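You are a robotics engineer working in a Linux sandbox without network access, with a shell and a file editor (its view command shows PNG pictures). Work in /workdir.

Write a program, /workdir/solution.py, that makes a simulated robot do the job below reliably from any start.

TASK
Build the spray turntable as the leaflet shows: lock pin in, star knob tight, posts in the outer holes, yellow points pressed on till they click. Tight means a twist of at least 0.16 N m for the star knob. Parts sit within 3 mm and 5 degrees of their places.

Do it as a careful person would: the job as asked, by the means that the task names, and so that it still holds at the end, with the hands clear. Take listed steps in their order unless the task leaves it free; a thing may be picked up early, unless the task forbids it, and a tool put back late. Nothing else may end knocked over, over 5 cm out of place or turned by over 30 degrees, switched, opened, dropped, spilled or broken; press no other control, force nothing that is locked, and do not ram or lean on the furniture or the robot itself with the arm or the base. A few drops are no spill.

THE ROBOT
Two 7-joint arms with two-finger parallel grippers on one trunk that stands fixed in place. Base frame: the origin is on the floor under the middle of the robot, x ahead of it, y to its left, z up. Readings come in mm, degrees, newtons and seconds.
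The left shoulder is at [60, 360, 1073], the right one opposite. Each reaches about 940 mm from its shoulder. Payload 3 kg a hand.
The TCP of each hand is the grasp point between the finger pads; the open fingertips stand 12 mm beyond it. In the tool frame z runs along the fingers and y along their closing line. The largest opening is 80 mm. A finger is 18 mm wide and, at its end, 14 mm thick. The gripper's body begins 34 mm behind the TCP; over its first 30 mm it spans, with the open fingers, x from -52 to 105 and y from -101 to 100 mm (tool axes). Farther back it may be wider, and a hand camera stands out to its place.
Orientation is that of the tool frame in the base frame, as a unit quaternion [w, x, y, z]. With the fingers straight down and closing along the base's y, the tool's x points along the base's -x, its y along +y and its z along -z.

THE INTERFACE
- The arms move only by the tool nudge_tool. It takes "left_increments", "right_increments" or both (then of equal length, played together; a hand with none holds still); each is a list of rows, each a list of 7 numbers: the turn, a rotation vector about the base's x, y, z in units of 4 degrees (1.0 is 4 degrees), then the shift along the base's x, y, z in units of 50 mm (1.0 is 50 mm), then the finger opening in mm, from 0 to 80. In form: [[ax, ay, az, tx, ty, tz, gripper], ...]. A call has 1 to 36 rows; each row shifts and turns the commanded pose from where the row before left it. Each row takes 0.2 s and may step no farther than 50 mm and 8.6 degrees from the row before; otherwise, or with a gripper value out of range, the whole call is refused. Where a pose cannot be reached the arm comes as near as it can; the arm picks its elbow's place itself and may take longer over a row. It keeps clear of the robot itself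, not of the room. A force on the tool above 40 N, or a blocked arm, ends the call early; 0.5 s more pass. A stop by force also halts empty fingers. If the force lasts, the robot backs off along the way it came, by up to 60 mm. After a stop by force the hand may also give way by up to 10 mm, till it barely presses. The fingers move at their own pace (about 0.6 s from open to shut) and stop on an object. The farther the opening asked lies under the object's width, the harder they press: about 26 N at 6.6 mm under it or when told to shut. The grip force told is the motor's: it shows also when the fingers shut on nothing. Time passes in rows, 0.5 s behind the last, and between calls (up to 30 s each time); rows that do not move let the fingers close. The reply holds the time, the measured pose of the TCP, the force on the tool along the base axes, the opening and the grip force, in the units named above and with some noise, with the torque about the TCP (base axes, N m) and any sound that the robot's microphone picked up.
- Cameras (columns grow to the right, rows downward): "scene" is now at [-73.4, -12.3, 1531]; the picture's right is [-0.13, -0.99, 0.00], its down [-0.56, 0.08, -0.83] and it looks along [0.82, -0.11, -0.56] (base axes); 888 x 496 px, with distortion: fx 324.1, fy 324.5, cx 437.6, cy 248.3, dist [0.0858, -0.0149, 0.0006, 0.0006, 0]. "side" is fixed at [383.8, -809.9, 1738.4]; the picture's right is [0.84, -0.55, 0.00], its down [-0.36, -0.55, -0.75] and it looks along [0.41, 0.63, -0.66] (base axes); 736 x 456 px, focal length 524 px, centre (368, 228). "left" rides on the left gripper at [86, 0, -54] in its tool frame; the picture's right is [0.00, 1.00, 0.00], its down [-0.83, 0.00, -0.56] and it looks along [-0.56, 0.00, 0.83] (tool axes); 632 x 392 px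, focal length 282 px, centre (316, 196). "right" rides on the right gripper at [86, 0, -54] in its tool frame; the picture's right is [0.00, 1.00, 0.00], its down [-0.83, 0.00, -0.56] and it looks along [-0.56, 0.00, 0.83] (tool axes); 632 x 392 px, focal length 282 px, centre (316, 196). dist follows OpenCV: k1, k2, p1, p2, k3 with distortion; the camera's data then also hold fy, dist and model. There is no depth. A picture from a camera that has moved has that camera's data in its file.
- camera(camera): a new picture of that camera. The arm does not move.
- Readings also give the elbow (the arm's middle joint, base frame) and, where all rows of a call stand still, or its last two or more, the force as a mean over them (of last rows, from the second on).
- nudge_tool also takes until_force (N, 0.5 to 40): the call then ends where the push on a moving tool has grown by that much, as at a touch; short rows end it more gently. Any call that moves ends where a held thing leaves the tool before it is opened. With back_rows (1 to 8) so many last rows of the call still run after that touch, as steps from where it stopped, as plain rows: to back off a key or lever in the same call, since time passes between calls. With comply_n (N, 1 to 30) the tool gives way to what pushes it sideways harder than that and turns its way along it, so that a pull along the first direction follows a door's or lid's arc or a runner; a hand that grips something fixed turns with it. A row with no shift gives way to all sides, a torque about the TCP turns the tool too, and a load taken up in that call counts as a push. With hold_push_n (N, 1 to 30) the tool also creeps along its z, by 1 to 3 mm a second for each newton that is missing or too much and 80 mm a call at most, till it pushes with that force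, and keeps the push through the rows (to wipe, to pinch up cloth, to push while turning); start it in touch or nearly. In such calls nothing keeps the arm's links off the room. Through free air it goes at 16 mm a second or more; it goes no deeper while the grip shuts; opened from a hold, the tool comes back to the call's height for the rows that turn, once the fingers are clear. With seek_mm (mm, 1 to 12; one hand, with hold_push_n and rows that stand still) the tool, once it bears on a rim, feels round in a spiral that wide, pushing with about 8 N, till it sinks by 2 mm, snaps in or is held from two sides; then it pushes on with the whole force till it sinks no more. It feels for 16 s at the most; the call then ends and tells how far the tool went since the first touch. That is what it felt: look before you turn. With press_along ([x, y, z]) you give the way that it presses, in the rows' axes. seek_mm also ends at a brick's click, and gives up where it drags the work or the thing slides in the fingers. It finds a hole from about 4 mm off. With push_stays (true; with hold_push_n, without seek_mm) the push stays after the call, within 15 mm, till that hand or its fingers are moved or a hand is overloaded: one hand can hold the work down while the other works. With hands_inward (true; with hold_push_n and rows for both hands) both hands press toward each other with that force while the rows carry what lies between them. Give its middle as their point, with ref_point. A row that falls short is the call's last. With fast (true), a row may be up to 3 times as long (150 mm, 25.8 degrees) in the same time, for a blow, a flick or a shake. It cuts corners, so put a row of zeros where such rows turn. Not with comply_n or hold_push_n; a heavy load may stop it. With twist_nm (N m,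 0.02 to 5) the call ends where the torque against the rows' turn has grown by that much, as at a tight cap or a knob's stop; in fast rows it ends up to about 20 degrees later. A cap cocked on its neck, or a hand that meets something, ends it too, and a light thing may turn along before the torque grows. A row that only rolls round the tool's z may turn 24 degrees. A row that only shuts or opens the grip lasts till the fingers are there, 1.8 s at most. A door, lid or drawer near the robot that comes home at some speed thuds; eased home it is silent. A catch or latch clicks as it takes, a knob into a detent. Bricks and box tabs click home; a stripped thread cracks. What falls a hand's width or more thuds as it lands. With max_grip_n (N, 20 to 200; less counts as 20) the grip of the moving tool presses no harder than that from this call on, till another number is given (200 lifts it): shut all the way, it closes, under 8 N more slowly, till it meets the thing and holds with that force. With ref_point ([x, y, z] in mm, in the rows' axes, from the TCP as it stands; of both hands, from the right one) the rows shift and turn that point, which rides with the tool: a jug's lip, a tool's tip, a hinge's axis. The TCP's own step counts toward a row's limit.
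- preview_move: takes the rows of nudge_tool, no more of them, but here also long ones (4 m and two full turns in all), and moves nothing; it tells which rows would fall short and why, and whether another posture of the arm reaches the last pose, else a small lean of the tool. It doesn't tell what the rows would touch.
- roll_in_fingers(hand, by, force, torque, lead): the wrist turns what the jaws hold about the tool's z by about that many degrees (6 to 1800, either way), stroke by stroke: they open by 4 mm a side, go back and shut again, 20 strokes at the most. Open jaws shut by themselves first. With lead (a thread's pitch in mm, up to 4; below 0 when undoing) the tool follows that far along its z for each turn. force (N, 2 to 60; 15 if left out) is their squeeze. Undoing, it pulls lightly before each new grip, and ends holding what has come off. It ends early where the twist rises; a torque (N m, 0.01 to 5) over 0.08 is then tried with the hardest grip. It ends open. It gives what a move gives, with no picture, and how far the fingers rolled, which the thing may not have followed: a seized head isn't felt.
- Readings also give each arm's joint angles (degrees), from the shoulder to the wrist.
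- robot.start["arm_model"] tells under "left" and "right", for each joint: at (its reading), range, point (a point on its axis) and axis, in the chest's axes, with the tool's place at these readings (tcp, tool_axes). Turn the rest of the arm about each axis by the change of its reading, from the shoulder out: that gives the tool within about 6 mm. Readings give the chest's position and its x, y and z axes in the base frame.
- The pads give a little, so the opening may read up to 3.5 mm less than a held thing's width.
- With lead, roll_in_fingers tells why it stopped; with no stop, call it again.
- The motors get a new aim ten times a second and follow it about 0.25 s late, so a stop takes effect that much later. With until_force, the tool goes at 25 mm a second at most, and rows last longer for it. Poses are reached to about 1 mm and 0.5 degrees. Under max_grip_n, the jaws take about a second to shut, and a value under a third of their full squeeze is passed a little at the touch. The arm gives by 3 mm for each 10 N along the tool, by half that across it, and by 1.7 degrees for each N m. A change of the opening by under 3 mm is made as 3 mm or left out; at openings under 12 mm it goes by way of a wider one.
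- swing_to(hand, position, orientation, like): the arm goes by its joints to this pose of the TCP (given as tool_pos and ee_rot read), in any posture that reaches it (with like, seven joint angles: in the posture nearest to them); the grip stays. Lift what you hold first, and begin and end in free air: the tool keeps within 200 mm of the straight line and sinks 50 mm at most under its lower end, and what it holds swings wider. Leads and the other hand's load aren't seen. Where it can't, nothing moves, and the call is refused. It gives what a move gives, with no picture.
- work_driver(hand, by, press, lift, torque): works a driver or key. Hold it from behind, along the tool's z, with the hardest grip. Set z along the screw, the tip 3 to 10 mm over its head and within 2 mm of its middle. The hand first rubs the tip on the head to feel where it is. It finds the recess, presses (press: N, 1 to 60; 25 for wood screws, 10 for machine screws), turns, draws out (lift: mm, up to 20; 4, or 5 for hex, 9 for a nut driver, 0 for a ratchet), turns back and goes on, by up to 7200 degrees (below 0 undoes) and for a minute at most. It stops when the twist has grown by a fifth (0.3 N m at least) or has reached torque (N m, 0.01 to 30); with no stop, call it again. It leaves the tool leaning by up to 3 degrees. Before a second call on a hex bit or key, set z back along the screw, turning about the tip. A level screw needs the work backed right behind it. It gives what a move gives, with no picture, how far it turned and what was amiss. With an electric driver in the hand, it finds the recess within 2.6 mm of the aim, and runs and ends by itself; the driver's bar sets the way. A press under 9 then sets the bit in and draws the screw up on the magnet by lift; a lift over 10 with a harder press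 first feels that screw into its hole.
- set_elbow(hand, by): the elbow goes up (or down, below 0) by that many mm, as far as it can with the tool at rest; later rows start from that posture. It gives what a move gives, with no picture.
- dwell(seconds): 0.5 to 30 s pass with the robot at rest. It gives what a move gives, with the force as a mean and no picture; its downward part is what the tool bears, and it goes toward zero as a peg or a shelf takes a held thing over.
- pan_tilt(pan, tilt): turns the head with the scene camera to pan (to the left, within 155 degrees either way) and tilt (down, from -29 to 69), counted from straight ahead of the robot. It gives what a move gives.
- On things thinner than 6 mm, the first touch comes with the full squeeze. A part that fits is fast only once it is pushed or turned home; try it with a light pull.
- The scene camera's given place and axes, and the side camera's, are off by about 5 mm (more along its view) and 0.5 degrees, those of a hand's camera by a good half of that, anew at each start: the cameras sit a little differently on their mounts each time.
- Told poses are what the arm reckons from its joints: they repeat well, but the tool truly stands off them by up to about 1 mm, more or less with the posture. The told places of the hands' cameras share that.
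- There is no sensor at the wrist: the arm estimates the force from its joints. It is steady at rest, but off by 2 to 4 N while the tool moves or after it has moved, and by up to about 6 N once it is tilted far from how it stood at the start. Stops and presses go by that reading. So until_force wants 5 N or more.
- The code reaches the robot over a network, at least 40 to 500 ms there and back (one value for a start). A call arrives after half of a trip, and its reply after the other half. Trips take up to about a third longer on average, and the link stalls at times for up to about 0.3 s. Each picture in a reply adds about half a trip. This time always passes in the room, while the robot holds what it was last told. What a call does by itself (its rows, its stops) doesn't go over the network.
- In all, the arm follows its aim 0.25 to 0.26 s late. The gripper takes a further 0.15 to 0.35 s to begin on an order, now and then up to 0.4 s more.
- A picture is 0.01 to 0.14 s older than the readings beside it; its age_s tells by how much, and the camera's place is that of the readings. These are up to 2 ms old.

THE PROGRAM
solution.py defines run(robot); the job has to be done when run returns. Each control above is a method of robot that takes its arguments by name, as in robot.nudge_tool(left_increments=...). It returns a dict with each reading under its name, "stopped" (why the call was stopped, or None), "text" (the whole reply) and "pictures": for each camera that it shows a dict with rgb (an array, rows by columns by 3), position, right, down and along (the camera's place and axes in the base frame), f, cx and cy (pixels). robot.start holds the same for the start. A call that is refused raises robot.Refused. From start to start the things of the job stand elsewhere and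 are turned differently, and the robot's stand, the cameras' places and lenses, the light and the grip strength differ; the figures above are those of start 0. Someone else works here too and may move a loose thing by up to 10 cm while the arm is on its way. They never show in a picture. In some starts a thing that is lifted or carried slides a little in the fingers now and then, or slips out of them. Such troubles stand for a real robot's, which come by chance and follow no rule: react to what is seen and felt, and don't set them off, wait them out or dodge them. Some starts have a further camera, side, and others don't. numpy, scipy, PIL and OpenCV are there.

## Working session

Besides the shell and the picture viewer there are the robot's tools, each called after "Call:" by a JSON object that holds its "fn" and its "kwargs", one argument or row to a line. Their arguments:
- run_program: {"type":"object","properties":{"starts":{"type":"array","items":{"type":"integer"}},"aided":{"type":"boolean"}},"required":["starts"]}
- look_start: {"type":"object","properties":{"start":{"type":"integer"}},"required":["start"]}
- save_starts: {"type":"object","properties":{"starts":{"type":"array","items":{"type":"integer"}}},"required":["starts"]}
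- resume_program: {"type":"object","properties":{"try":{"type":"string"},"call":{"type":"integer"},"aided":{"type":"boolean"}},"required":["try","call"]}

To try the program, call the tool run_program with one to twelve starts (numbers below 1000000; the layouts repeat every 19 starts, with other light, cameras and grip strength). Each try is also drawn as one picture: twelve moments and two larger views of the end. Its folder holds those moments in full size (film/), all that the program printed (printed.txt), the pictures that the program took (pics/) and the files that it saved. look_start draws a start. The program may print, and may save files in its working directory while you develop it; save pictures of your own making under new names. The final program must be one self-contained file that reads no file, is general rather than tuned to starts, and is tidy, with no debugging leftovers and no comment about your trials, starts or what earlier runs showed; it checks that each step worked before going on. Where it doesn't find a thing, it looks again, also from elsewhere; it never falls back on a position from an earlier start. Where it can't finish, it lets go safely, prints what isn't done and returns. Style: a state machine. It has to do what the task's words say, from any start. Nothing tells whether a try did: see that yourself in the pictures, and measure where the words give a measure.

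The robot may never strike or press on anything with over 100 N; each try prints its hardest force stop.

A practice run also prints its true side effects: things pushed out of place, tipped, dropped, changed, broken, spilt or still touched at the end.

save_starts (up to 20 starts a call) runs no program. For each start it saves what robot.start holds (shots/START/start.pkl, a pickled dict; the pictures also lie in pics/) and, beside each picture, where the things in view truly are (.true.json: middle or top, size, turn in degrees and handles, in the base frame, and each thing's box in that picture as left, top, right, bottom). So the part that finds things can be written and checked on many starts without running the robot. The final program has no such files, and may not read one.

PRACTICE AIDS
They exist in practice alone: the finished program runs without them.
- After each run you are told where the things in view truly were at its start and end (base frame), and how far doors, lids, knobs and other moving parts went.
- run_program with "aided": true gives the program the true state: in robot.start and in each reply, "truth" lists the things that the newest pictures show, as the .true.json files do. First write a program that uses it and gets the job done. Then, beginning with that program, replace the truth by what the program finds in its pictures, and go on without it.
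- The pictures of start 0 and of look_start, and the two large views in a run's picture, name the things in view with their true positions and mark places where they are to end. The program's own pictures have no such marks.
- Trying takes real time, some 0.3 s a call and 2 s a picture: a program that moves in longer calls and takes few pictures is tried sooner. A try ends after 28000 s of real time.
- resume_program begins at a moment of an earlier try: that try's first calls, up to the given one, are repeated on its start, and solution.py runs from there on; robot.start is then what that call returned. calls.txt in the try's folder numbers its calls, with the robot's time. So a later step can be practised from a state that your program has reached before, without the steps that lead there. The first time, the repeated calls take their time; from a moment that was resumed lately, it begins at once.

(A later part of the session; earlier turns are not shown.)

View /workdir/pics/a.png

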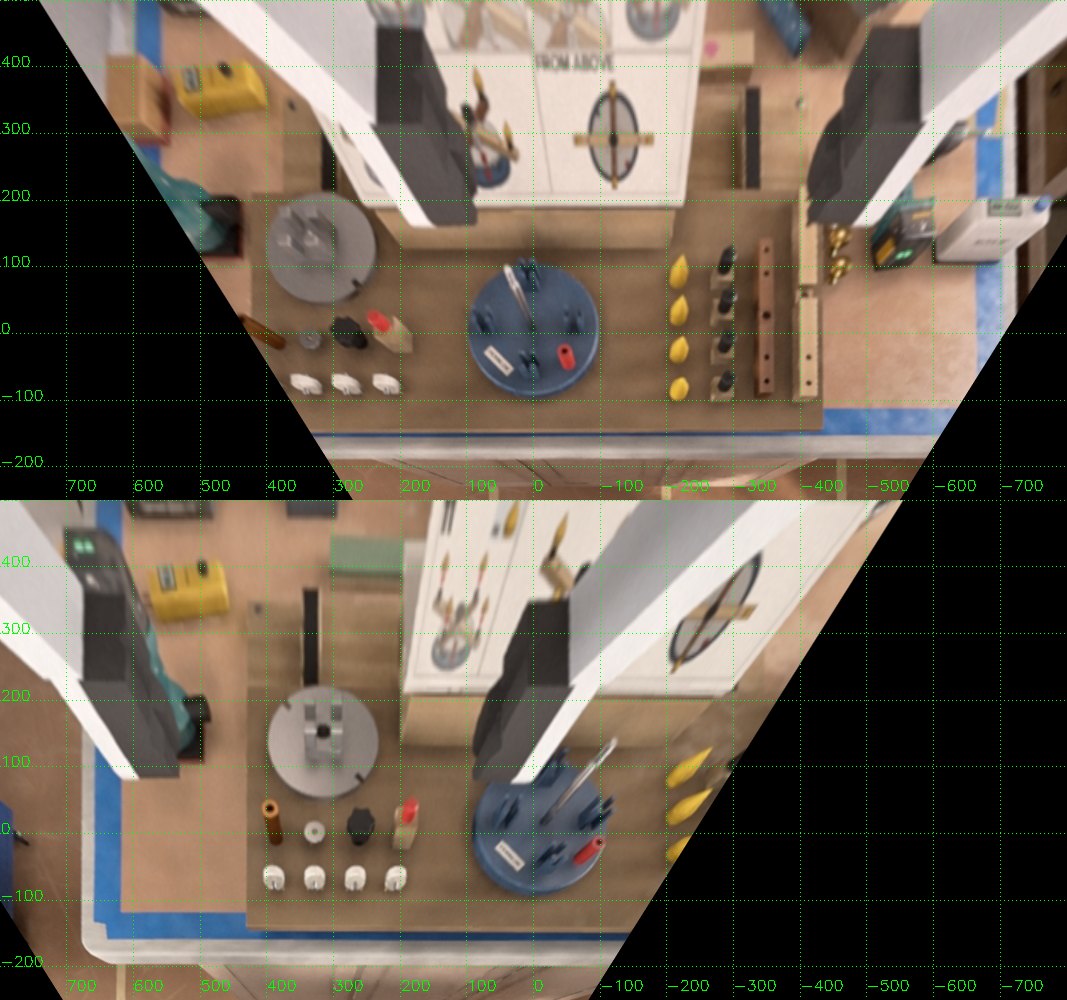

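```bash
cd /workdir; ls; ls src dev runs; cat src/10_geometry.py src/20_shape.py src/40_vision.py
```

```text
dev
pics
runs
shots
solution.py
src
start0
dev:
D1.pkl
e1.py
m1.py
m2.py
m3.py
m4.py
meas.py
mountL1.npy
mountR1.npy
o.py
sift.py
v.py
xlib.py

runs:
002_start1
003_start1
004_start1
005_start1
006_start1
007_start1
008_start1
009_start1

src:
10_geometry.py
20_shape.py
40_vision.py
import math

import cv2
import numpy as np
from scipy.spatial.transform import Rotation

# ----------------------------------------------------------------------------
# Poses (4 x 4, mm and degrees)
# ----------------------------------------------------------------------------

UP = np.array([0.0, 0.0, 1.0])


def unit(v):
    v = np.asarray(v, float)
    return v / (np.linalg.norm(v, axis=-1, keepdims=True) + 1e-12)


def wrap(angle, period=360.0):
    return (angle + period / 2) % period - period / 2


def heading(v):
    return math.degrees(math.atan2(v[1], v[0]))


def toward(angle):
    return np.array([math.cos(math.radians(angle)), math.sin(math.radians(angle)), 0.0])


def shift(x=0.0, y=0.0, z=0.0):
    pose = np.eye(4)
    pose[:3, 3] = x, y, z
    return pose


def turn(x=0.0, y=0.0, z=0.0):
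    """The turn by a rotation vector."""
    pose = np.eye(4)
    pose[:3, :3] = cv2.Rodrigues(np.radians([float(x), float(y), float(z)]))[0]
    return pose


def twist(v):
    """A shift (v[:3]) with a turn (v[3:])."""
    pose = turn(*v[3:6])
    pose[:3, 3] = v[:3]
    return pose


def inverse(pose):
    out = np.eye(4)
    out[:3, :3] = pose[:3, :3].T
    out[:3, 3] = -pose[:3, :3].T @ pose[:3, 3]
    return out


def carry(pose, points):
    return np.asarray(points, float) @ pose[:3, :3].T + pose[:3, 3]


def rotation_between(a, b):
    """The rotation vector, in the outer frame, that turns pose a into pose b."""
    return np.degrees(Rotation.from_matrix(b[:3, :3] @ a[:3, :3].T).as_rotvec())


def yaw_of(pose):
    return heading(pose[:3, 0])


def lean_of(pose):
    return math.degrees(math.acos(np.clip(pose[2, 2], -1, 1)))


def gap(a, b):
    """The level distance of two poses."""
    return float(np.linalg.norm(a[:2, 3] - b[:2, 3]))


def blend(a, b, t):
    pose = turn(*(t * rotation_between(a, b))) @ a
    pose[:3, 3] = (1 - t) * a[:3, 3] + t * b[:3, 3]
    return pose


# ----------------------------------------------------------------------------
# Shapes: edges to find in pictures, and convex solids that hide them
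# ----------------------------------------------------------------------------

class Shape:
    SPACING = 1.0

    def __init__(self):
        self.points = np.zeros((0, 3))
        self.tangents = np.zeros((0, 3))
        self.flanks = []
        self.solids = []

    def _edge(self, points, tangents, at):
        at = np.eye(4) if at is None else at
        self.points = np.vstack([self.points, carry(at, points)])
        self.tangents = np.vstack([self.tangents, tangents @ at[:3, :3].T])
        return self

    def line(self, a, b, at=None):
        a, b = np.array(a, float), np.array(b, float)
        n = max(2, round(np.linalg.norm(b - a) / self.SPACING))
        along = (np.arange(n)[:, None] + 0.7) / (n + 0.4)
        return self._edge(a + along * (b - a), np.tile(unit(b - a), (n, 1)), at)

    def loop(self, corners, at=None):
        for a, b in zip(corners, list(corners[1:]) + [corners[0]]):
            self.line(a, b, at)
        return self

    def ring(self, radius, z, at=None):
        a = np.linspace(0, 2 * math.pi, max(16, round(2 * math.pi * radius / self.SPACING)), endpoint=False)
        c, s = np.cos(a), np.sin(a)
        return self._edge(np.c_[radius * c, radius * s, 0 * a + z], np.c_[-s, c, 0 * a], at)

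    def solid(self, normals, offsets, corners, at=None):
        at = np.eye(4) if at is None else at
        normals = np.asarray(normals, float) @ at[:3, :3].T
        self.solids.append((normals, np.asarray(offsets) + normals @ at[:3, 3], carry(at, corners)))
        return self

    def box(self, x, y, z, at=None, edges=True):
        corners = [(a, b, c) for a in x for b in y for c in z]
        self.solid(np.vstack([np.eye(3), -np.eye(3)]), [x[1], y[1], z[1], -x[0], -y[0], -z[0]], corners, at)
        for i in range(8 if edges else 0):
            for bit in (1, 2, 4):
                if not i & bit:
                    self.line(corners[i], corners[i | bit], at)
        return self

    def round(self, profile, rings=(), at=None):
        """A turned piece: (radius, z) from the foot up, with rings at these of its corners."""
        at = np.eye(4) if at is None else at
        a = np.linspace(0, 2 * math.pi, 20, endpoint=False)
        circle = np.c_[np.cos(a), np.sin(a)]
        for (r0, z0), (r1, z1) in zip(profile, profile[1:]):
            if z1 > z0:
                self.flanks.append((r0, z0, r1, z1, at))
                sides = unit(np.c_[circle * (z1 - z0), np.full(20, r0 - r1)])
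                side = sides[0] @ (r0, 0, z0) - 0.013 * max(r0, r1) * sides[0, 0]
                corners = np.vstack([np.c_[circle * r, np.full(20, z)] for r, z in ((r0, z0), (r1, z1))])
                self.solid(np.vstack([sides, UP, -UP]), np.r_[np.full(20, side), z1, -z0], corners, at)
        for i in rings:
            self.ring(*profile[i], at)
        return self

    def add(self, other, at, edges=True):
        if edges:
            self._edge(other.points, other.tangents, at)
            self.flanks += [(*flank[:4], at @ flank[4]) for flank in other.flanks]
        for solid in other.solids:
            self.solid(*solid, at)
        return self

    def outline(self, eye):
        """All edge points and tangents for an eye, the hidden ones too."""
        points, tangents = [self.points], [self.tangents]
        for r0, z0, r1, z1, at in self.flanks:
            e = carry(inverse(at), eye)
            cosine = (r0 + (r1 - r0) * (e[2] - z0) / (z1 - z0)) / (math.hypot(e[0], e[1]) + 1e-9)
            n = round((z1 - z0) / self.SPACING)
            if abs(cosine) < 0.95 and n:
                along = (np.arange(n)[:, None] + 0.5) / n
                for side in (-1, 1):
                    out = toward(heading(e) + side * math.degrees(math.acos(cosine)))
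                    a, b = carry(at, [out * r0 + UP * z0, out * r1 + UP * z1])
                    points.append(a + along * (b - a))
                    tangents.append(np.tile(unit(b - a), (n, 1)))
        return np.vstack(points), np.vstack(tangents)

    def hides(self, eye, points, margin=-0.15):
        """Which points lie behind or in a solid, grown by the margin."""
        hidden = np.zeros(len(points), bool)
        rays = points - eye
        directions = unit(rays)
        for normals, offsets, corners in self.solids:
            middle = corners.mean(0)
            size = np.linalg.norm(corners - middle, axis=1).max() + abs(margin) * 2
            miss = np.sum((middle - eye) ** 2) - (directions @ (middle - eye)) ** 2
            near = np.flatnonzero(~hidden & (miss < size ** 2))
            if len(near):
                speed = rays[near] @ normals.T
                speed[np.abs(speed) < 1e-9] = 1e-9
                t = (offsets + margin - normals @ eye) / speed
                enter = np.where(speed < 0, t, 0).max(1)
                hidden[near] = enter < np.minimum(np.where(speed > 0, t, 1).min(1), 1)
        return hidden


# ----------------------------------------------------------------------------
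# Pictures, and fitting shapes to their edges
# ----------------------------------------------------------------------------

def camera_pose(picture):
    pose = shift(*picture["position"])
    u, _, vt = np.linalg.svd(np.column_stack([picture["right"], picture["down"], picture["along"]]))
    pose[:3, :3] = u @ vt
    return pose


class View:
    """A picture with its camera; mount is the camera's true pose in its told one."""

    def __init__(self, picture, mount=None):
        rgb = np.ascontiguousarray(picture["rgb"][:, :, :3]).astype(np.float32)
        self.focal = np.array([picture["f"], picture.get("fy", picture["f"])])
        self.centre = np.array([picture["cx"], picture["cy"]]) - 0.5
        if picture.get("dist") is not None:
            lens = np.diag([*self.focal, 1.0])
            lens[:2, 2] = self.centre
            rgb = cv2.undistort(rgb, lens, np.array(picture["dist"], float))
        self.rgb = rgb
        self.tones = cv2.GaussianBlur(np.sqrt(rgb + 8), (0, 0), 0.6)
        self.size = np.array(rgb.shape[1::-1])
        self.told = camera_pose(picture)
        self.pose = self.told if mount is None else self.told @ mount
        self.blind = Shape()

    def pixels(self, in_camera):
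        return self.centre + self.focal * in_camera[..., :2] / np.maximum(in_camera[..., 2:], 1.0)

    def project(self, points):
        return self.pixels(carry(inverse(self.pose), points))

    def inside(self, pixels, border=4):
        return np.all((pixels > border) & (pixels < self.size - 1 - border), axis=-1)

    def on_level(self, pixels, z):
        pixels = np.asarray(pixels, float)
        flat = (pixels - self.centre) / self.focal
        rays = np.concatenate([flat, np.ones_like(flat[..., :1])], -1) @ self.pose[:3, :3].T
        return self.pose[:3, 3] + rays * (z - self.pose[2, 3]) / np.minimum(rays[..., 2:], -1e-3)

    def edge_strength(self, pixels, normals, reach):
        """The colour gradient across each edge point, in half pixels out to the reach."""
        steps = np.arange(-reach - 1, reach + 1.01, 0.5)
        across = pixels[:, None] + steps[:, None] * normals[:, None]
        along = normals[:, None, ::-1] * (1, -1)
        profile = sum(sample(self.tones, across + k * along) for k in (-0.8, 0, 0.8)) / 3
        slope = profile[:, 2:] - profile[:, :-2]
        grey = slope.mean(2, keepdims=True)
        return steps[1:-1], np.sqrt(grey[..., 0] ** 2 + 2.0 * ((slope - grey) ** 2).sum(2))


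def sample(image, pixels):
    return cv2.remap(image, pixels.astype(np.float32), None, cv2.INTER_LINEAR, borderMode=cv2.BORDER_REPLICATE)


def visible_edges(view, shape, in_camera, screens=(), limit=700):
    """Edge points of a shape, their pixels and normals; screens are (shape, pose in the camera)."""
    eye = inverse(in_camera)[:3, 3]
    points, tangents = shape.outline(eye)
    seen = carry(in_camera, points)
    pixels = view.pixels(seen)
    along = view.pixels(seen + 0.1 * tangents @ in_camera[:3, :3].T) - pixels
    length = np.linalg.norm(along, axis=1) * seen[:, 2] / (0.1 * view.focal[0])
    keep = np.flatnonzero(view.inside(pixels) & (seen[:, 2] > 20) & (length > 0.3))
    keep = keep[::max(1, len(keep) // (2 * limit))]
    keep = keep[~shape.hides(eye, points[keep])]
    keep = keep[~view.blind.hides(np.zeros(3), seen[keep], 0.0)]
    for screen, pose in screens:
        back = inverse(pose)
        keep = keep[~screen.hides(back[:3, 3], carry(back, seen[keep]), -0.1)]
    return points[keep], pixels[keep], unit(along[keep, ::-1] * (1, -1))


def nearest_edges(view, pixels, normals, reach):
    """How far each edge point has to go to meet an edge, and how clear that edge is (0 to 1)."""
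    steps, strength = view.edge_strength(pixels, normals, reach)
    left, middle, right = strength[:, :-2], strength[:, 1:-1], strength[:, 2:]
    peaks = np.where((middle >= left) & (middle > right), middle, 0)
    best = (peaks / (peaks + 1.0) * np.exp(-(steps[1:-1] / reach) ** 2)).argmax(1)
    rows = np.arange(len(best))
    a, b, c = left[rows, best], middle[rows, best], right[rows, best]
    offset = steps[1:-1][best] + np.clip(0.25 * (c - a) / (2 * b - a - c + 1e-6), -0.25, 0.25)
    peak = peaks[rows, best]
    return offset, peak ** 2 / (peak ** 2 + 0.2 ** 2)


def fit(sights, start, spread, reaches=(6, 4, 3, 2, 2, 2)):
    """Fits values, known to lie about spread from start, to the edges in pictures.

    A sight is (view, shape, place, screens); place(values) is the shape's pose in the camera.
    Returns the values and the share of edge points that found an edge.
    """
    start, spread = np.array(start, float), np.array(spread, float)
    values, share = start.copy(), 0.0
    for reach in reaches:
        misses, slopes, clear = [], [], []
        for view, shape, place, screens in sights:
            points, pixels, normals = visible_edges(view, shape, place(values), screens)
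            if len(points) < 8:
                continue
            offset, weight = nearest_edges(view, pixels, normals, reach)
            moved = [view.pixels(carry(place(values + 0.01 * e), points)) for e in np.eye(len(values))]
            slopes.append(np.column_stack([((m - pixels) * normals).sum(1) / 0.01 for m in moved]))
            misses.append(offset)
            clear.append(weight)
        if not misses:
            return values, 0.0
        misses, slopes, clear = np.concatenate(misses), np.vstack(slopes), np.concatenate(clear)
        step = np.zeros(len(values))
        for scale in reach * np.array([1.0, 0.6, 0.4, 0.3]):
            weight = clear / (1 + ((misses - slopes @ step) / scale) ** 2) ** 2
            normal = slopes.T @ (slopes * weight[:, None]) + np.diag(spread ** -2)
            step = np.linalg.solve(normal, slopes.T @ (weight * misses) - (values - start) / spread ** 2)
        values = values + step
        share = float(np.mean(clear * np.exp(-((misses - slopes @ step) / 0.9) ** 2)))
    return values, share
```

```bash
cd /workdir; cat dev/xlib.py dev/e1.py; cat dev/m3.py dev/m4.py dev/meas.py dev/v.py
```

```text
import numpy as np, cv2, pickle, math
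from scipy.spatial.transform import Rotation as Rot
np.set_printoptions(precision=2, suppress=True, linewidth=160)
DOWN = np.diag([-1.0, 1.0, -1.0])
CAM_P = np.array([86.0, 0, -54.0])
def Rz(d): return Rot.from_euler('z', d, degrees=True).as_matrix()
def Ry(d): return Rot.from_euler('y', d, degrees=True).as_matrix()
def Rx(d): return Rot.from_euler('x', d, degrees=True).as_matrix()
def q2m(q): return Rot.from_quat([q[1], q[2], q[3], q[0]]).as_matrix()
class X:
    def __init__(s, robot):
        s.r = robot; s.last = robot.start; s.n = 0
        s.g = {h: min(80, robot.start[h+'_width']) for h in ('left', 'right')}
    def pos(s, h): return np.array(s.last[h+'_tool_pos'], float)
    def rot(s, h): return q2m(s.last[h+'_ee_rot'])
    def take(s, rep):
        if 'left_tool_pos' in rep: s.last = rep
        return rep
    def rows(s, h, rows, **kw):
        return s.take(s.r.nudge_tool(**{h+'_increments': [[float(v) for v in r] for r in rows]}, **kw))
    def move(s, h, p=None, R=None, g=None, step=40, n=None, still=0, **kw):
        p0, R0 = s.pos(h), s.rot(h)
        p = p0 if p is None else np.array(p, float)
        R = R0 if R is None else R
        if g is not None: s.g[h] = g
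        rv = np.degrees(Rot.from_matrix(R @ R0.T).as_rotvec()); d = p - p0
        N = n or int(max(1, math.ceil(np.linalg.norm(d)/step), math.ceil(np.linalg.norm(rv)/8)))
        rows = [list(rv/N/4)+list(d/N/50)+[s.g[h]]]*N + [[0]*6+[s.g[h]]]*still
        for i in range(0, len(rows), 36):
            rep = s.rows(h, rows[i:i+36], **kw)
            if rep['stopped']: break
        return rep
    def show(s, h, tag=''):
        L = s.last
        print(tag, 't', L['time'], 'p', L[h+'_tool_pos'], 'rv', np.degrees(Rot.from_matrix(s.rot(h) @ DOWN.T).as_rotvec()), 'F', L[h+'_contact_force'], 'T', L[h+'_wrist_torque'], 'w', L[h+'_width'], 'gf', L[h+'_gripper_force'], 'stop', L['stopped'])
    def pic(s, cam, name):
        rep = s.r.camera(camera=cam)
        p = rep['pictures'][cam]
        pickle.dump({'pic': p, 'rep': {k: v for k, v in rep.items() if k != 'pictures'}, 'last': {k: v for k, v in s.last.items() if k != 'pictures'}}, open(name+'.pkl', 'wb'))
        return p
    def look(s, h, target, dist, pitch, yaw=0, name=None):
        """camera looks at target from dist, pitch from the vertical (toward yaw direction)"""
        R = Rz(yaw) @ Ry(34.0-pitch) @ DOWN
        along = R @ np.array([-0.5592, 0, 0.829])
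        c = np.array(target, float) - dist*along
        rep = s.move(h, c - R @ CAM_P, R)
        s.show(h, name)
        return s.pic(h, name)
    def go(s, h, p, R=None, g=None):
        s.move(h, p, R, g)
        return s.move(h, p, R, g, still=1)
    def yawto(s, h, a):
        cur = s.yaw.get(h, 0) if hasattr(s, 'yaw') else 0
        s.yaw = getattr(s, 'yaw', {}); s.yaw[h] = a
        if abs(a-cur) > 100: s.move(h, None, Rz((a+cur)/2)@DOWN)
        return Rz(a)@DOWN
    def pick(s, h, p, yaw, opening, name, safe=1130):
        p = np.array(p, float)+[0, 0, 976]
        R = s.yawto(h, yaw)
        s.move(h, [p[0], p[1], safe], R, opening)
        s.go(h, p+[0, 0, 50], R); s.pic(h, name+'_pre')
        s.go(h, p, R); s.show(h, name+' at')
        s.move(h, p, R, 0, still=5); s.show(h, name+' shut')
        s.pic(h, name+'_shut')
        s.move(h, [p[0], p[1], safe], R, step=25, still=3); s.show(h, name+' lifted')
        s.pic(h, name+'_lift')
    def put(s, h, p, yaw, above, opening, name, force=8, safe=1130, over=3, release=True):
        p = np.array(p, float)+[0, 0, 976]
        R = s.yawto(h, yaw)
        s.move(h, [p[0], p[1], safe], R, step=25)
        s.go(h, p+[0, 0, above], R); s.pic(h, name+'_over'); s.show(h, name+' over')
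        rep = s.move(h, p-[0, 0, over], R, step=3, until_force=force); s.show(h, name+' down')
        print('   short by', s.pos(h)-p, [l for l in rep['text'].split('\n') if 'sound' in l or 'hear' in l])
        if s.pos(h)[2]-p[2] > 2.5:
            rep = s.rows(h, [[0]*7]*3, hold_push_n=8, seek_mm=3); s.show(h, name+' seek')
            print('   short by', s.pos(h)-p, rep['text'][-400:])
        s.pic(h, name+'_down')
        if release: s.leave(h, opening, name, safe)
    def leave(s, h, opening, name, safe=1130):
        s.move(h, None, None, opening, still=4)
        q = s.pos(h); s.move(h, q+[0, 0, 40], step=10); s.pic(h, name+'_left')
        s.move(h, [q[0], q[1], safe])
KNOWN = ('time', 'left_', 'right_', 'chest', 'head pan', 'left joints', 'right joints')
def extra(rep): return [l for l in rep['text'].split('\n') if not l.startswith(KNOWN)]
def run(robot):
    x = X(robot); h = 'right'
    x.move('left', [350, 450, 1300])
    x.move(h, [650, -360, 1100], DOWN)
    for d in (760, 765, 770, 775, 780, 785):
        p = x.pos(h); r = robot.preview_move(right_increments=[[0, 0, 0, (60+d-p[0])/50, 0, 0, 80]]); print(d, math.hypot(d-88, 1100+207-1073), r['text'][:130])
    t = np.array([700., -200, 1100])
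    x.move(h, t, DOWN); print('arrive', x.pos(h)-t)
    for i in range(3): x.take(robot.dwell(seconds=0.5)); print('dwell', x.pos(h)-t)
    for i in range(4): x.rows(h, [[0]*6+[80]]); print('still', x.pos(h)-t)
    for i in range(6): x.move(h, t, DOWN); print('corr', x.pos(h)-t, np.degrees(Rot.from_matrix(x.rot(h) @ DOWN.T).as_rotvec()))
    for i in range(6): x.rows(h, [[0,0,0,0,0,-10/50*(-1)**i,80]]); print('updown', x.pos(h)-t, x.last['right_contact_force'])
    x.move(h, [827, -360, 1100], DOWN); x.show(h); print(x.last['right_joint angles'])
    x.move(h, [827, -360, 1080], DOWN, step=3, until_force=6); x.show(h); print(x.last['right_joint angles'])
    x.move(h, [500, -300, 1200], DOWN); print(x.last['right_joint angles'])
    r = x.take(robot.swing_to(hand=h, position=[500, -300, 1200], orientation=[0, 0, 1, 0], like=[8, -10, 0, 110, 0, 90, 8])); x.show(h); print(x.last['right_joint angles'], extra(r))
    # is the base fixed?
    x.move(h, [605, -170, 1100], DOWN, g=0); x.move(h, [605, -150, 994], DOWN)
    x.move(h, [605, -120, 994], DOWN, step=2, until_force=25); x.show(h)
    x.move(h, [605, -160, 1000], DOWN)
exec(open('/workdir/dev/meas.py').read())
R='/workdir/runs/003_start1/';R2='/workdir/runs/002_start1/'
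D={f'L{i}':v for i,v in enumerate(np.load('/workdir/dev/mountL1.npy'))}
D.update(bx=605.6,by=-35.8,byaw=0,br=95,brt=93,bz=16,bzc=14,bz0=4,f0=48.2,f1=53.2,f2=66.8,f3=71.8,fw=11,fz=44,fs=3.6,fsz=30,fc=5.5,fcz=40.5,sr=6,sz=84,tr=4,tz=98,kr=10,kz=40,kh=4.3,kR=73,krt=9,lr=68,lw=7,ll=24)
def base(D):
    g=type('o',(),D); s=Shape()
    s.round([(g.br,g.bz0),(g.br,g.bzc),(g.brt,g.bz)],rings=(1,2))
    for k in range(4):
        at=turn(z=90*k)
        for a,b in ((g.f0,g.f1),(g.f2,g.f3)):
            prof=[(-g.fw,g.bz),(-g.fw,g.fz),(-g.fc,g.fz),(-g.fs,g.fcz),(-g.fs,g.fsz),(g.fs,g.fsz),(g.fs,g.fcz),(g.fc,g.fz),(g.fw,g.fz),(g.fw,g.bz)]
            for x in (a,b): s.loop([(x,y,z) for y,z in prof],at)
            for y,z in prof: s.line((a,y,z),(b,y,z),at)
            s.box((a,b),(-g.fw,g.fw),(g.bz,g.fsz),at,False).box((a,b),(-g.fw,-g.fs),(g.bz,g.fcz),at,False).box((a,b),(g.fs,g.fw),(g.bz,g.fcz),at,False).box((a,b),(-g.fw,-g.fc),(g.bz,g.fz),at,False).box((a,b),(g.fc,g.fw),(g.bz,g.fz),at,False)
    s.round([(g.sr,g.bz),(g.sr,g.sz)],rings=(0,)).round([(g.tr,g.sz+2),(g.tr,g.tz)]).ring(g.tr-.8,g.tz+1)
    at=turn(z=225)@shift(g.kR)
    s.round([(g.kr,g.bz),(g.kr,g.kz-1),(g.krt,g.kz)],rings=(0,1),at=at).ring(g.kh,g.kz,at)
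    s.loop([(g.lr+a*g.lw,b*g.ll,g.bz+.2) for a,b in ((-1,-1),(1,-1),(1,1),(-1,1))],turn(z=135))
    return Shape().add(s,shift(g.bx,g.by,976)@turn(z=g.byaw))
D.update(px=730,py=280,pr=80,pz=8,hx=26,hy=26,hz=18,hix=12.5,hiy=10.5,hbz=36,ph=11.5,nw=4.3,nr=68.5)
def plat(D):
    g=type('o',(),D); s=Shape().round([(g.pr,0),(g.pr,g.pz)],rings=(0,1)).box((-g.hx,g.hx),(-g.hy,g.hy),(g.pz,g.hz)).ring(g.ph,g.hz)
    for a in (1,-1):
        for b in (1,-1): s.box(sorted((a*g.hix,a*g.hx)),sorted((b*g.hiy,b*g.hy)),(g.hz,g.hbz))
    for a in (45,225):
        s.line((g.pr,-g.nw,g.pz),(g.nr,-g.nw,g.pz),turn(z=a)).line((g.pr,g.nw,g.pz),(g.nr,g.nw,g.pz),turn(z=a)).line((g.nr,-g.nw,g.pz),(g.nr,g.nw,g.pz),turn(z=a))
    return Shape().add(s,shift(g.px,g.py,976))
D.update(ur=11,uh=6.4,uz=40,wr=15,wh=4.5,wz=11,rr=14,rw=5,rc=1,ar=3,al=15,pinr=9,pinz=47,pinc=1.5,pinb=31,blk=15,kn0=20,kn1=16,knz=27,knb=13,knr=10,x0=0,y0=0)
def left(D):
    g=type('o',(),D); s=Shape()
    s.add(Shape().round([(g.ur,.6),(g.ur,g.uz-.6)],rings=(0,1)).ring(g.uh,g.uz),shift(595,350,976))
    s.add(Shape().round([(g.wr,g.wz-3.5),(g.wr,g.wz-.5)],rings=(0,1)).ring(g.wh,g.wz),shift(595,292,976))
    ro=Shape().round([(g.rr-g.rc,-g.rw-g.rc),(g.rr,-g.rw),(g.rr,g.rw),(g.rr-g.rc,g.rw+g.rc)],rings=(0,1,2,3),at=turn(0,90,0)).round([(g.ar,-g.al),(g.ar,g.al)],rings=(0,1),at=turn(0,90,0))
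    for y in (350,292,234,176): s.add(ro,shift(525,y,990))
    s.add(Shape().round([(g.pinr,g.pinb),(g.pinr,g.pinz-g.pinc),(g.pinr-g.pinc,g.pinz)],rings=(0,1,2)).box((-g.blk,g.blk),(-g.blk,g.blk),(0,g.pinb)),shift(595,165,976))
    a=np.radians(np.arange(0,360,5));r=(g.kn0+g.kn1)/2+(g.kn0-g.kn1)/2*np.cos(6*a)
    k=Shape().round([(g.knr,0),(g.knr,g.knb)],rings=(0,)).round([(g.kn1,g.knb),(g.kn1,g.knz)]); k.flanks.pop()
    for z in (g.knb,g.knz): 
        p=np.c_[r*np.cos(a),r*np.sin(a),0*a+z]; k._edge(p,unit(np.roll(p,-1,0)-np.roll(p,1,0)),None)
    s.add(k,shift(595,227,976)@turn(z=90))
    return Shape().add(s,shift(g.x0,g.y0))
vb=[load(R2+'base0.pkl'),load(R2+'base1.pkl')]+[load(R+f'base{i}.pkl') for i in (2,3,4)]
vp=[load(R+f'plat{i}.pkl') for i in range(3)]
vl=[load(R+n+'.pkl') for n in 'kp0 kp1 kp2 bw0 bw1 bw2 ro1 ro2'.split()]
K=list(D)
D=dimfit([(vb,base,'L')],D,K[K.index('bx'):K.index('px')])
D=dimfit([(vp,plat,'L')],D,K[K.index('px'):K.index('ur')])
D=dimfit([(vl,left,'L')],D,K[K.index('ur'):])
D=dimfit([(vb,base,'L'),(vp,plat,'L'),(vl,left,'L')],D,K,(2,2,1.5))
pickle.dump(D,open('/workdir/dev/D1.pkl','wb'))
sheet('a',[overlay(vb[i],[(base(D),np.eye(4))],3.5,5) if 0 else overlay(vb[i],[(base(D),np.eye(4))],3,5) for i in (2,3)]+[overlay(vp[2],[(plat(D),np.eye(4))],3,5),overlay(vl[2],[(left(D),np.eye(4))],2,5)])
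exec(open('/workdir/dev/meas.py').read())
R='/workdir/runs/003_start1/';R2='/workdir/runs/002_start1/'
D={f'R{i}':0. for i in range(6)}
D.update(hb=14,hz=15,pr=10,pz=34.5,pc=1.2,gr=4,gz=43,cr=12,cz0=8,cz=13,ct=1,ctz=34,sh=6.5,s1=65,s2=95,sr=4.3,l1=100,l2=135,ln=10.5,sn=12.5,lh=6.5,sw=10,lw=12,ah=18,cy=-247,cd=56)
def right(D):
    g=type('o',(),D); s=Shape()
    po=Shape().round([(g.pr,g.hz),(g.pr,g.pz),(g.pr-g.pc,g.pz+g.pc)],rings=(0,1)).round([(g.gr,g.pz+g.pc),(g.gr,g.gz),(g.gr-1.5,45)],rings=(2,)).box((-g.hb,g.hb),(-g.hb,g.hb),(0,g.hz))
    co=Shape().round([(g.cr,0),(g.cr,g.cz),(g.ct,g.ctz)],rings=(0,1))
    for i in range(4): s.add(po,shift(520+56*i,-310,976)).add(co,shift(520+g.cd*i,g.cy,976))
    sa=Shape().box((-110,110),(-g.sw,g.sw),(0,g.ah)).ring(g.sh,g.ah)
    la=Shape().box((-150,-g.ln),(-g.lw,g.lw),(0,g.ah)).box((g.ln,150),(-g.lw,g.lw),(0,g.ah)).ring(g.lh,9)
    for k in (1,-1):
        for a in (g.s1,g.s2): sa.ring(g.sr,g.ah,shift(k*a))
        for a in (g.l1,g.l2): la.ring(g.sr,g.ah,shift(k*a))
        for y in (g.sw,-g.sw): sa.line((k*g.sn,y,0),(k*g.sn,y,9))
    return s.add(sa,shift(620,-370,976)).add(la,shift(655,-430,976))
vs=[load(R+n+'.pkl') for n in 'pc0 pc1 pc2 arm0 arm1 arm2 arm3'.split()]
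K=list(D)
D=dimfit([(vs,right,'R')],D,K[:6],(14,12,10,8,6,5,4,3))
D=dimfit([(vs,right,'R')],D,K,(7,6,5,4,3,2,2,1.5))
sheet('a',[overlay(vs[i],[(right(D),np.eye(4))],2.4,5) for i in (2,3,5,6)])
M=twist([-0.41,2.6,4.05,.44,.06,.06])
la=load(R2+'leaf_all.pkl',M); l6=load(R2+'leaf6.pkl',M); l0=load(R2+'leaf0.pkl',M);l7=load(R2+'leaf7.pkl',M)
def A(u,v): return (631.5-(u+.5)/2.5,391.5-(v+.5)/2.5)
def B(u,v): return (631.5-(u+.5)/1.5,391.5-(v+.5)/1.5)
print('top left',tri([(la,A(261,164)),(l0,B(260,143))]),'bottom left',tri([(la,A(193,972)),(l6,B(87,1145-588))]))
print('inner br',tri([(la,A(1359,953)),(l7,B(1882-948,1117-588))]),'inner bl',tri([(la,A(220,949)),(l6,B(119,1120-588))]))
kp2=load(R+'kp2.pkl',M); b2=load(R+'base2.pkl',M); p2=load(R+'plat2.pkl',M)
def P(u,v,ox,oy): return (465.5-(u-ox+.5)/2+.0, 319.5-(v-oy+.5)/2)
print('stand foot',b2.on_level(P(700,731,600,500),976),kp2.on_level(P(1556,682,1200,500),976),p2.on_level(P(1672,138,1200,0),976))
import pickle,sys
for f in ['10_geometry','20_shape','40_vision']: exec(open(f'/workdir/src/{f}.py').read())
np.set_printoptions(precision=2,suppress=True,linewidth=170)
def load(f,mount=None): return View(pickle.load(open(f,'rb'))['pic'],mount)
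def overlay(view, items, sc=4, pad=15, rot=True, dots=True):
    im=cv2.resize(view.rgb[:,:,::-1].astype(np.uint8),None,fx=sc,fy=sc,interpolation=cv2.INTER_CUBIC)
    allp=[]
    for shape,pose in items:
        _,px,_=visible_edges(view,shape,inverse(view.pose)@pose,limit=5000)
        allp.append(px)
        for p in px:
            q=np.round((p+0.5)*sc-0.5).astype(int)
            if dots: im[q[1],q[0]]=(0,255,0); im[q[1],q[0]+1]=(0,255,0)
    allp=np.vstack(allp)
    if len(allp):
        lo=(np.maximum(allp.min(0)-pad,0)*sc).astype(int); hi=((allp.max(0)+pad)*sc).astype(int)
        im=im[lo[1]:hi[1],lo[0]:hi[0]]
    return np.ascontiguousarray(im[::-1,::-1]) if rot else im
def sheet(name,ims,W=1800):
    rows=[];cur=[];w=0
    for i in ims:
        if i.shape[1]>W: i=i[:,:W]
        if w+i.shape[1]>W and cur: rows.append(cur);cur=[];w=0
        cur.append(i);w+=i.shape[1]
    rows.append(cur);out=[]
    for r in rows:
        H=max(i.shape[0] for i in r); m=np.hstack([np.pad(i,((0,H-i.shape[0]),(0,0),(0,0))) for i in r]); out.append(m)
    W=max(m.shape[1] for m in out)
    cv2.imwrite(f'/workdir/pics/{name}.png',np.vstack([np.pad(m,((0,0),(0,W-m.shape[1]),(0,0))) for m in out]))
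def tri(obs):
    A=np.zeros((3,3));B=np.zeros(3)
    for v,px in obs:
        o=v.pose[:3,3]; d=unit(v.pose[:3,:3]@np.r_[(np.array(px)-v.centre)/v.focal,1]);M=np.eye(3)-np.outer(d,d);A+=M;B+=M@o
    return np.linalg.solve(A,B)
def dimfit(groups, D, free, reaches=(5,4,3,2,2,1.5,1.5), verbose=True):
    """groups: list of (views, build(D)->Shape in world, mountkey). D holds mount as mL0..5"""
    D=dict(D)
    def cam(v,D,mk): return inverse(v.told@twist([D[f'{mk}{i}'] for i in range(6)]))
    for reach in reaches:
        J=[];r=[];w=[]
        for views,build,mk in groups:
            S=build(D); Sd=[build({**D,k:D[k]+1e-4}) for k in free]
            for v in views:
                C=cam(v,D,mk); eye=inverse(C)[:3,3]
                allp,_=S.outline(eye)
                pts,px,n=visible_edges(v,S,C,limit=100000)
                if len(pts)<5: continue
                from scipy.spatial import cKDTree
                idx=cKDTree(allp).query(pts)[1]
                off,wt=nearest_edges(v,px,n,reach)
                cols=[]
                for k,s in zip(free,Sd):
                    C2=cam(v,{**D,k:D[k]+1e-4},mk); p2=s.outline(inverse(C2)[:3,3])[0]
                    if len(p2)!=len(allp): cols.append(np.zeros(len(idx))); continue
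                    cols.append(((v.pixels(carry(C2,p2[idx]))-px)*n).sum(1)/1e-4)
                J.append(np.column_stack(cols));r.append(off);w.append(wt)
        J=np.vstack(J);r=np.concatenate(r);w=np.concatenate(w);st=np.zeros(len(free))
        for sc in reach*np.array([1,.6,.4,.3]):
            ww=w/(1+((r-J@st)/sc)**2)**2
            N=J.T@(J*ww[:,None])+np.eye(len(free))*3
            st=np.linalg.solve(N,J.T@(ww*r))
        for k,s in zip(free,st): D[k]+=s
    if verbose:
        print('share',np.mean(w*np.exp(-((r-J@st)/.9)**2)).round(3),' '.join(f'{k}={D[k]:.2f}' for k in free))
    for views,build,mk in groups:
        for v in views: v.pose=inverse(cam(v,D,mk))
    return D
import sys, pickle, cv2, numpy as np
# usage: v.py out scale cols rot files...
out, sc, cols, rot = sys.argv[1], float(sys.argv[2]), int(sys.argv[3]), int(sys.argv[4])
ims=[]
for f in sys.argv[5:]:
    crop=None
    if ':' in f: f,c=f.split(':'); crop=[int(v) for v in c.split(',')]
    im = pickle.load(open(f,'rb'))['pic']['rgb'][:,:,::-1] if f.endswith('pkl') else cv2.imread(f)
    if crop: im=im[crop[1]:crop[3],crop[0]:crop[2]]
    if rot: im=im[::-1,::-1]
    ims.append(cv2.resize(np.ascontiguousarray(im),None,fx=sc,fy=sc,interpolation=cv2.INTER_CUBIC if sc>=1 else cv2.INTER_AREA))
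H=max(i.shape[0] for i in ims);W=max(i.shape[1] for i in ims)
ims=[np.pad(i,((0,H-i.shape[0]),(0,W-i.shape[1]),(0,0))) for i in ims]
while len(ims)%cols: ims.append(ims[0]*0)
cv2.imwrite('/workdir/pics/'+out+'.png',np.vstack([np.hstack(ims[i:i+cols]) for i in range(0,len(ims),cols)]))
```

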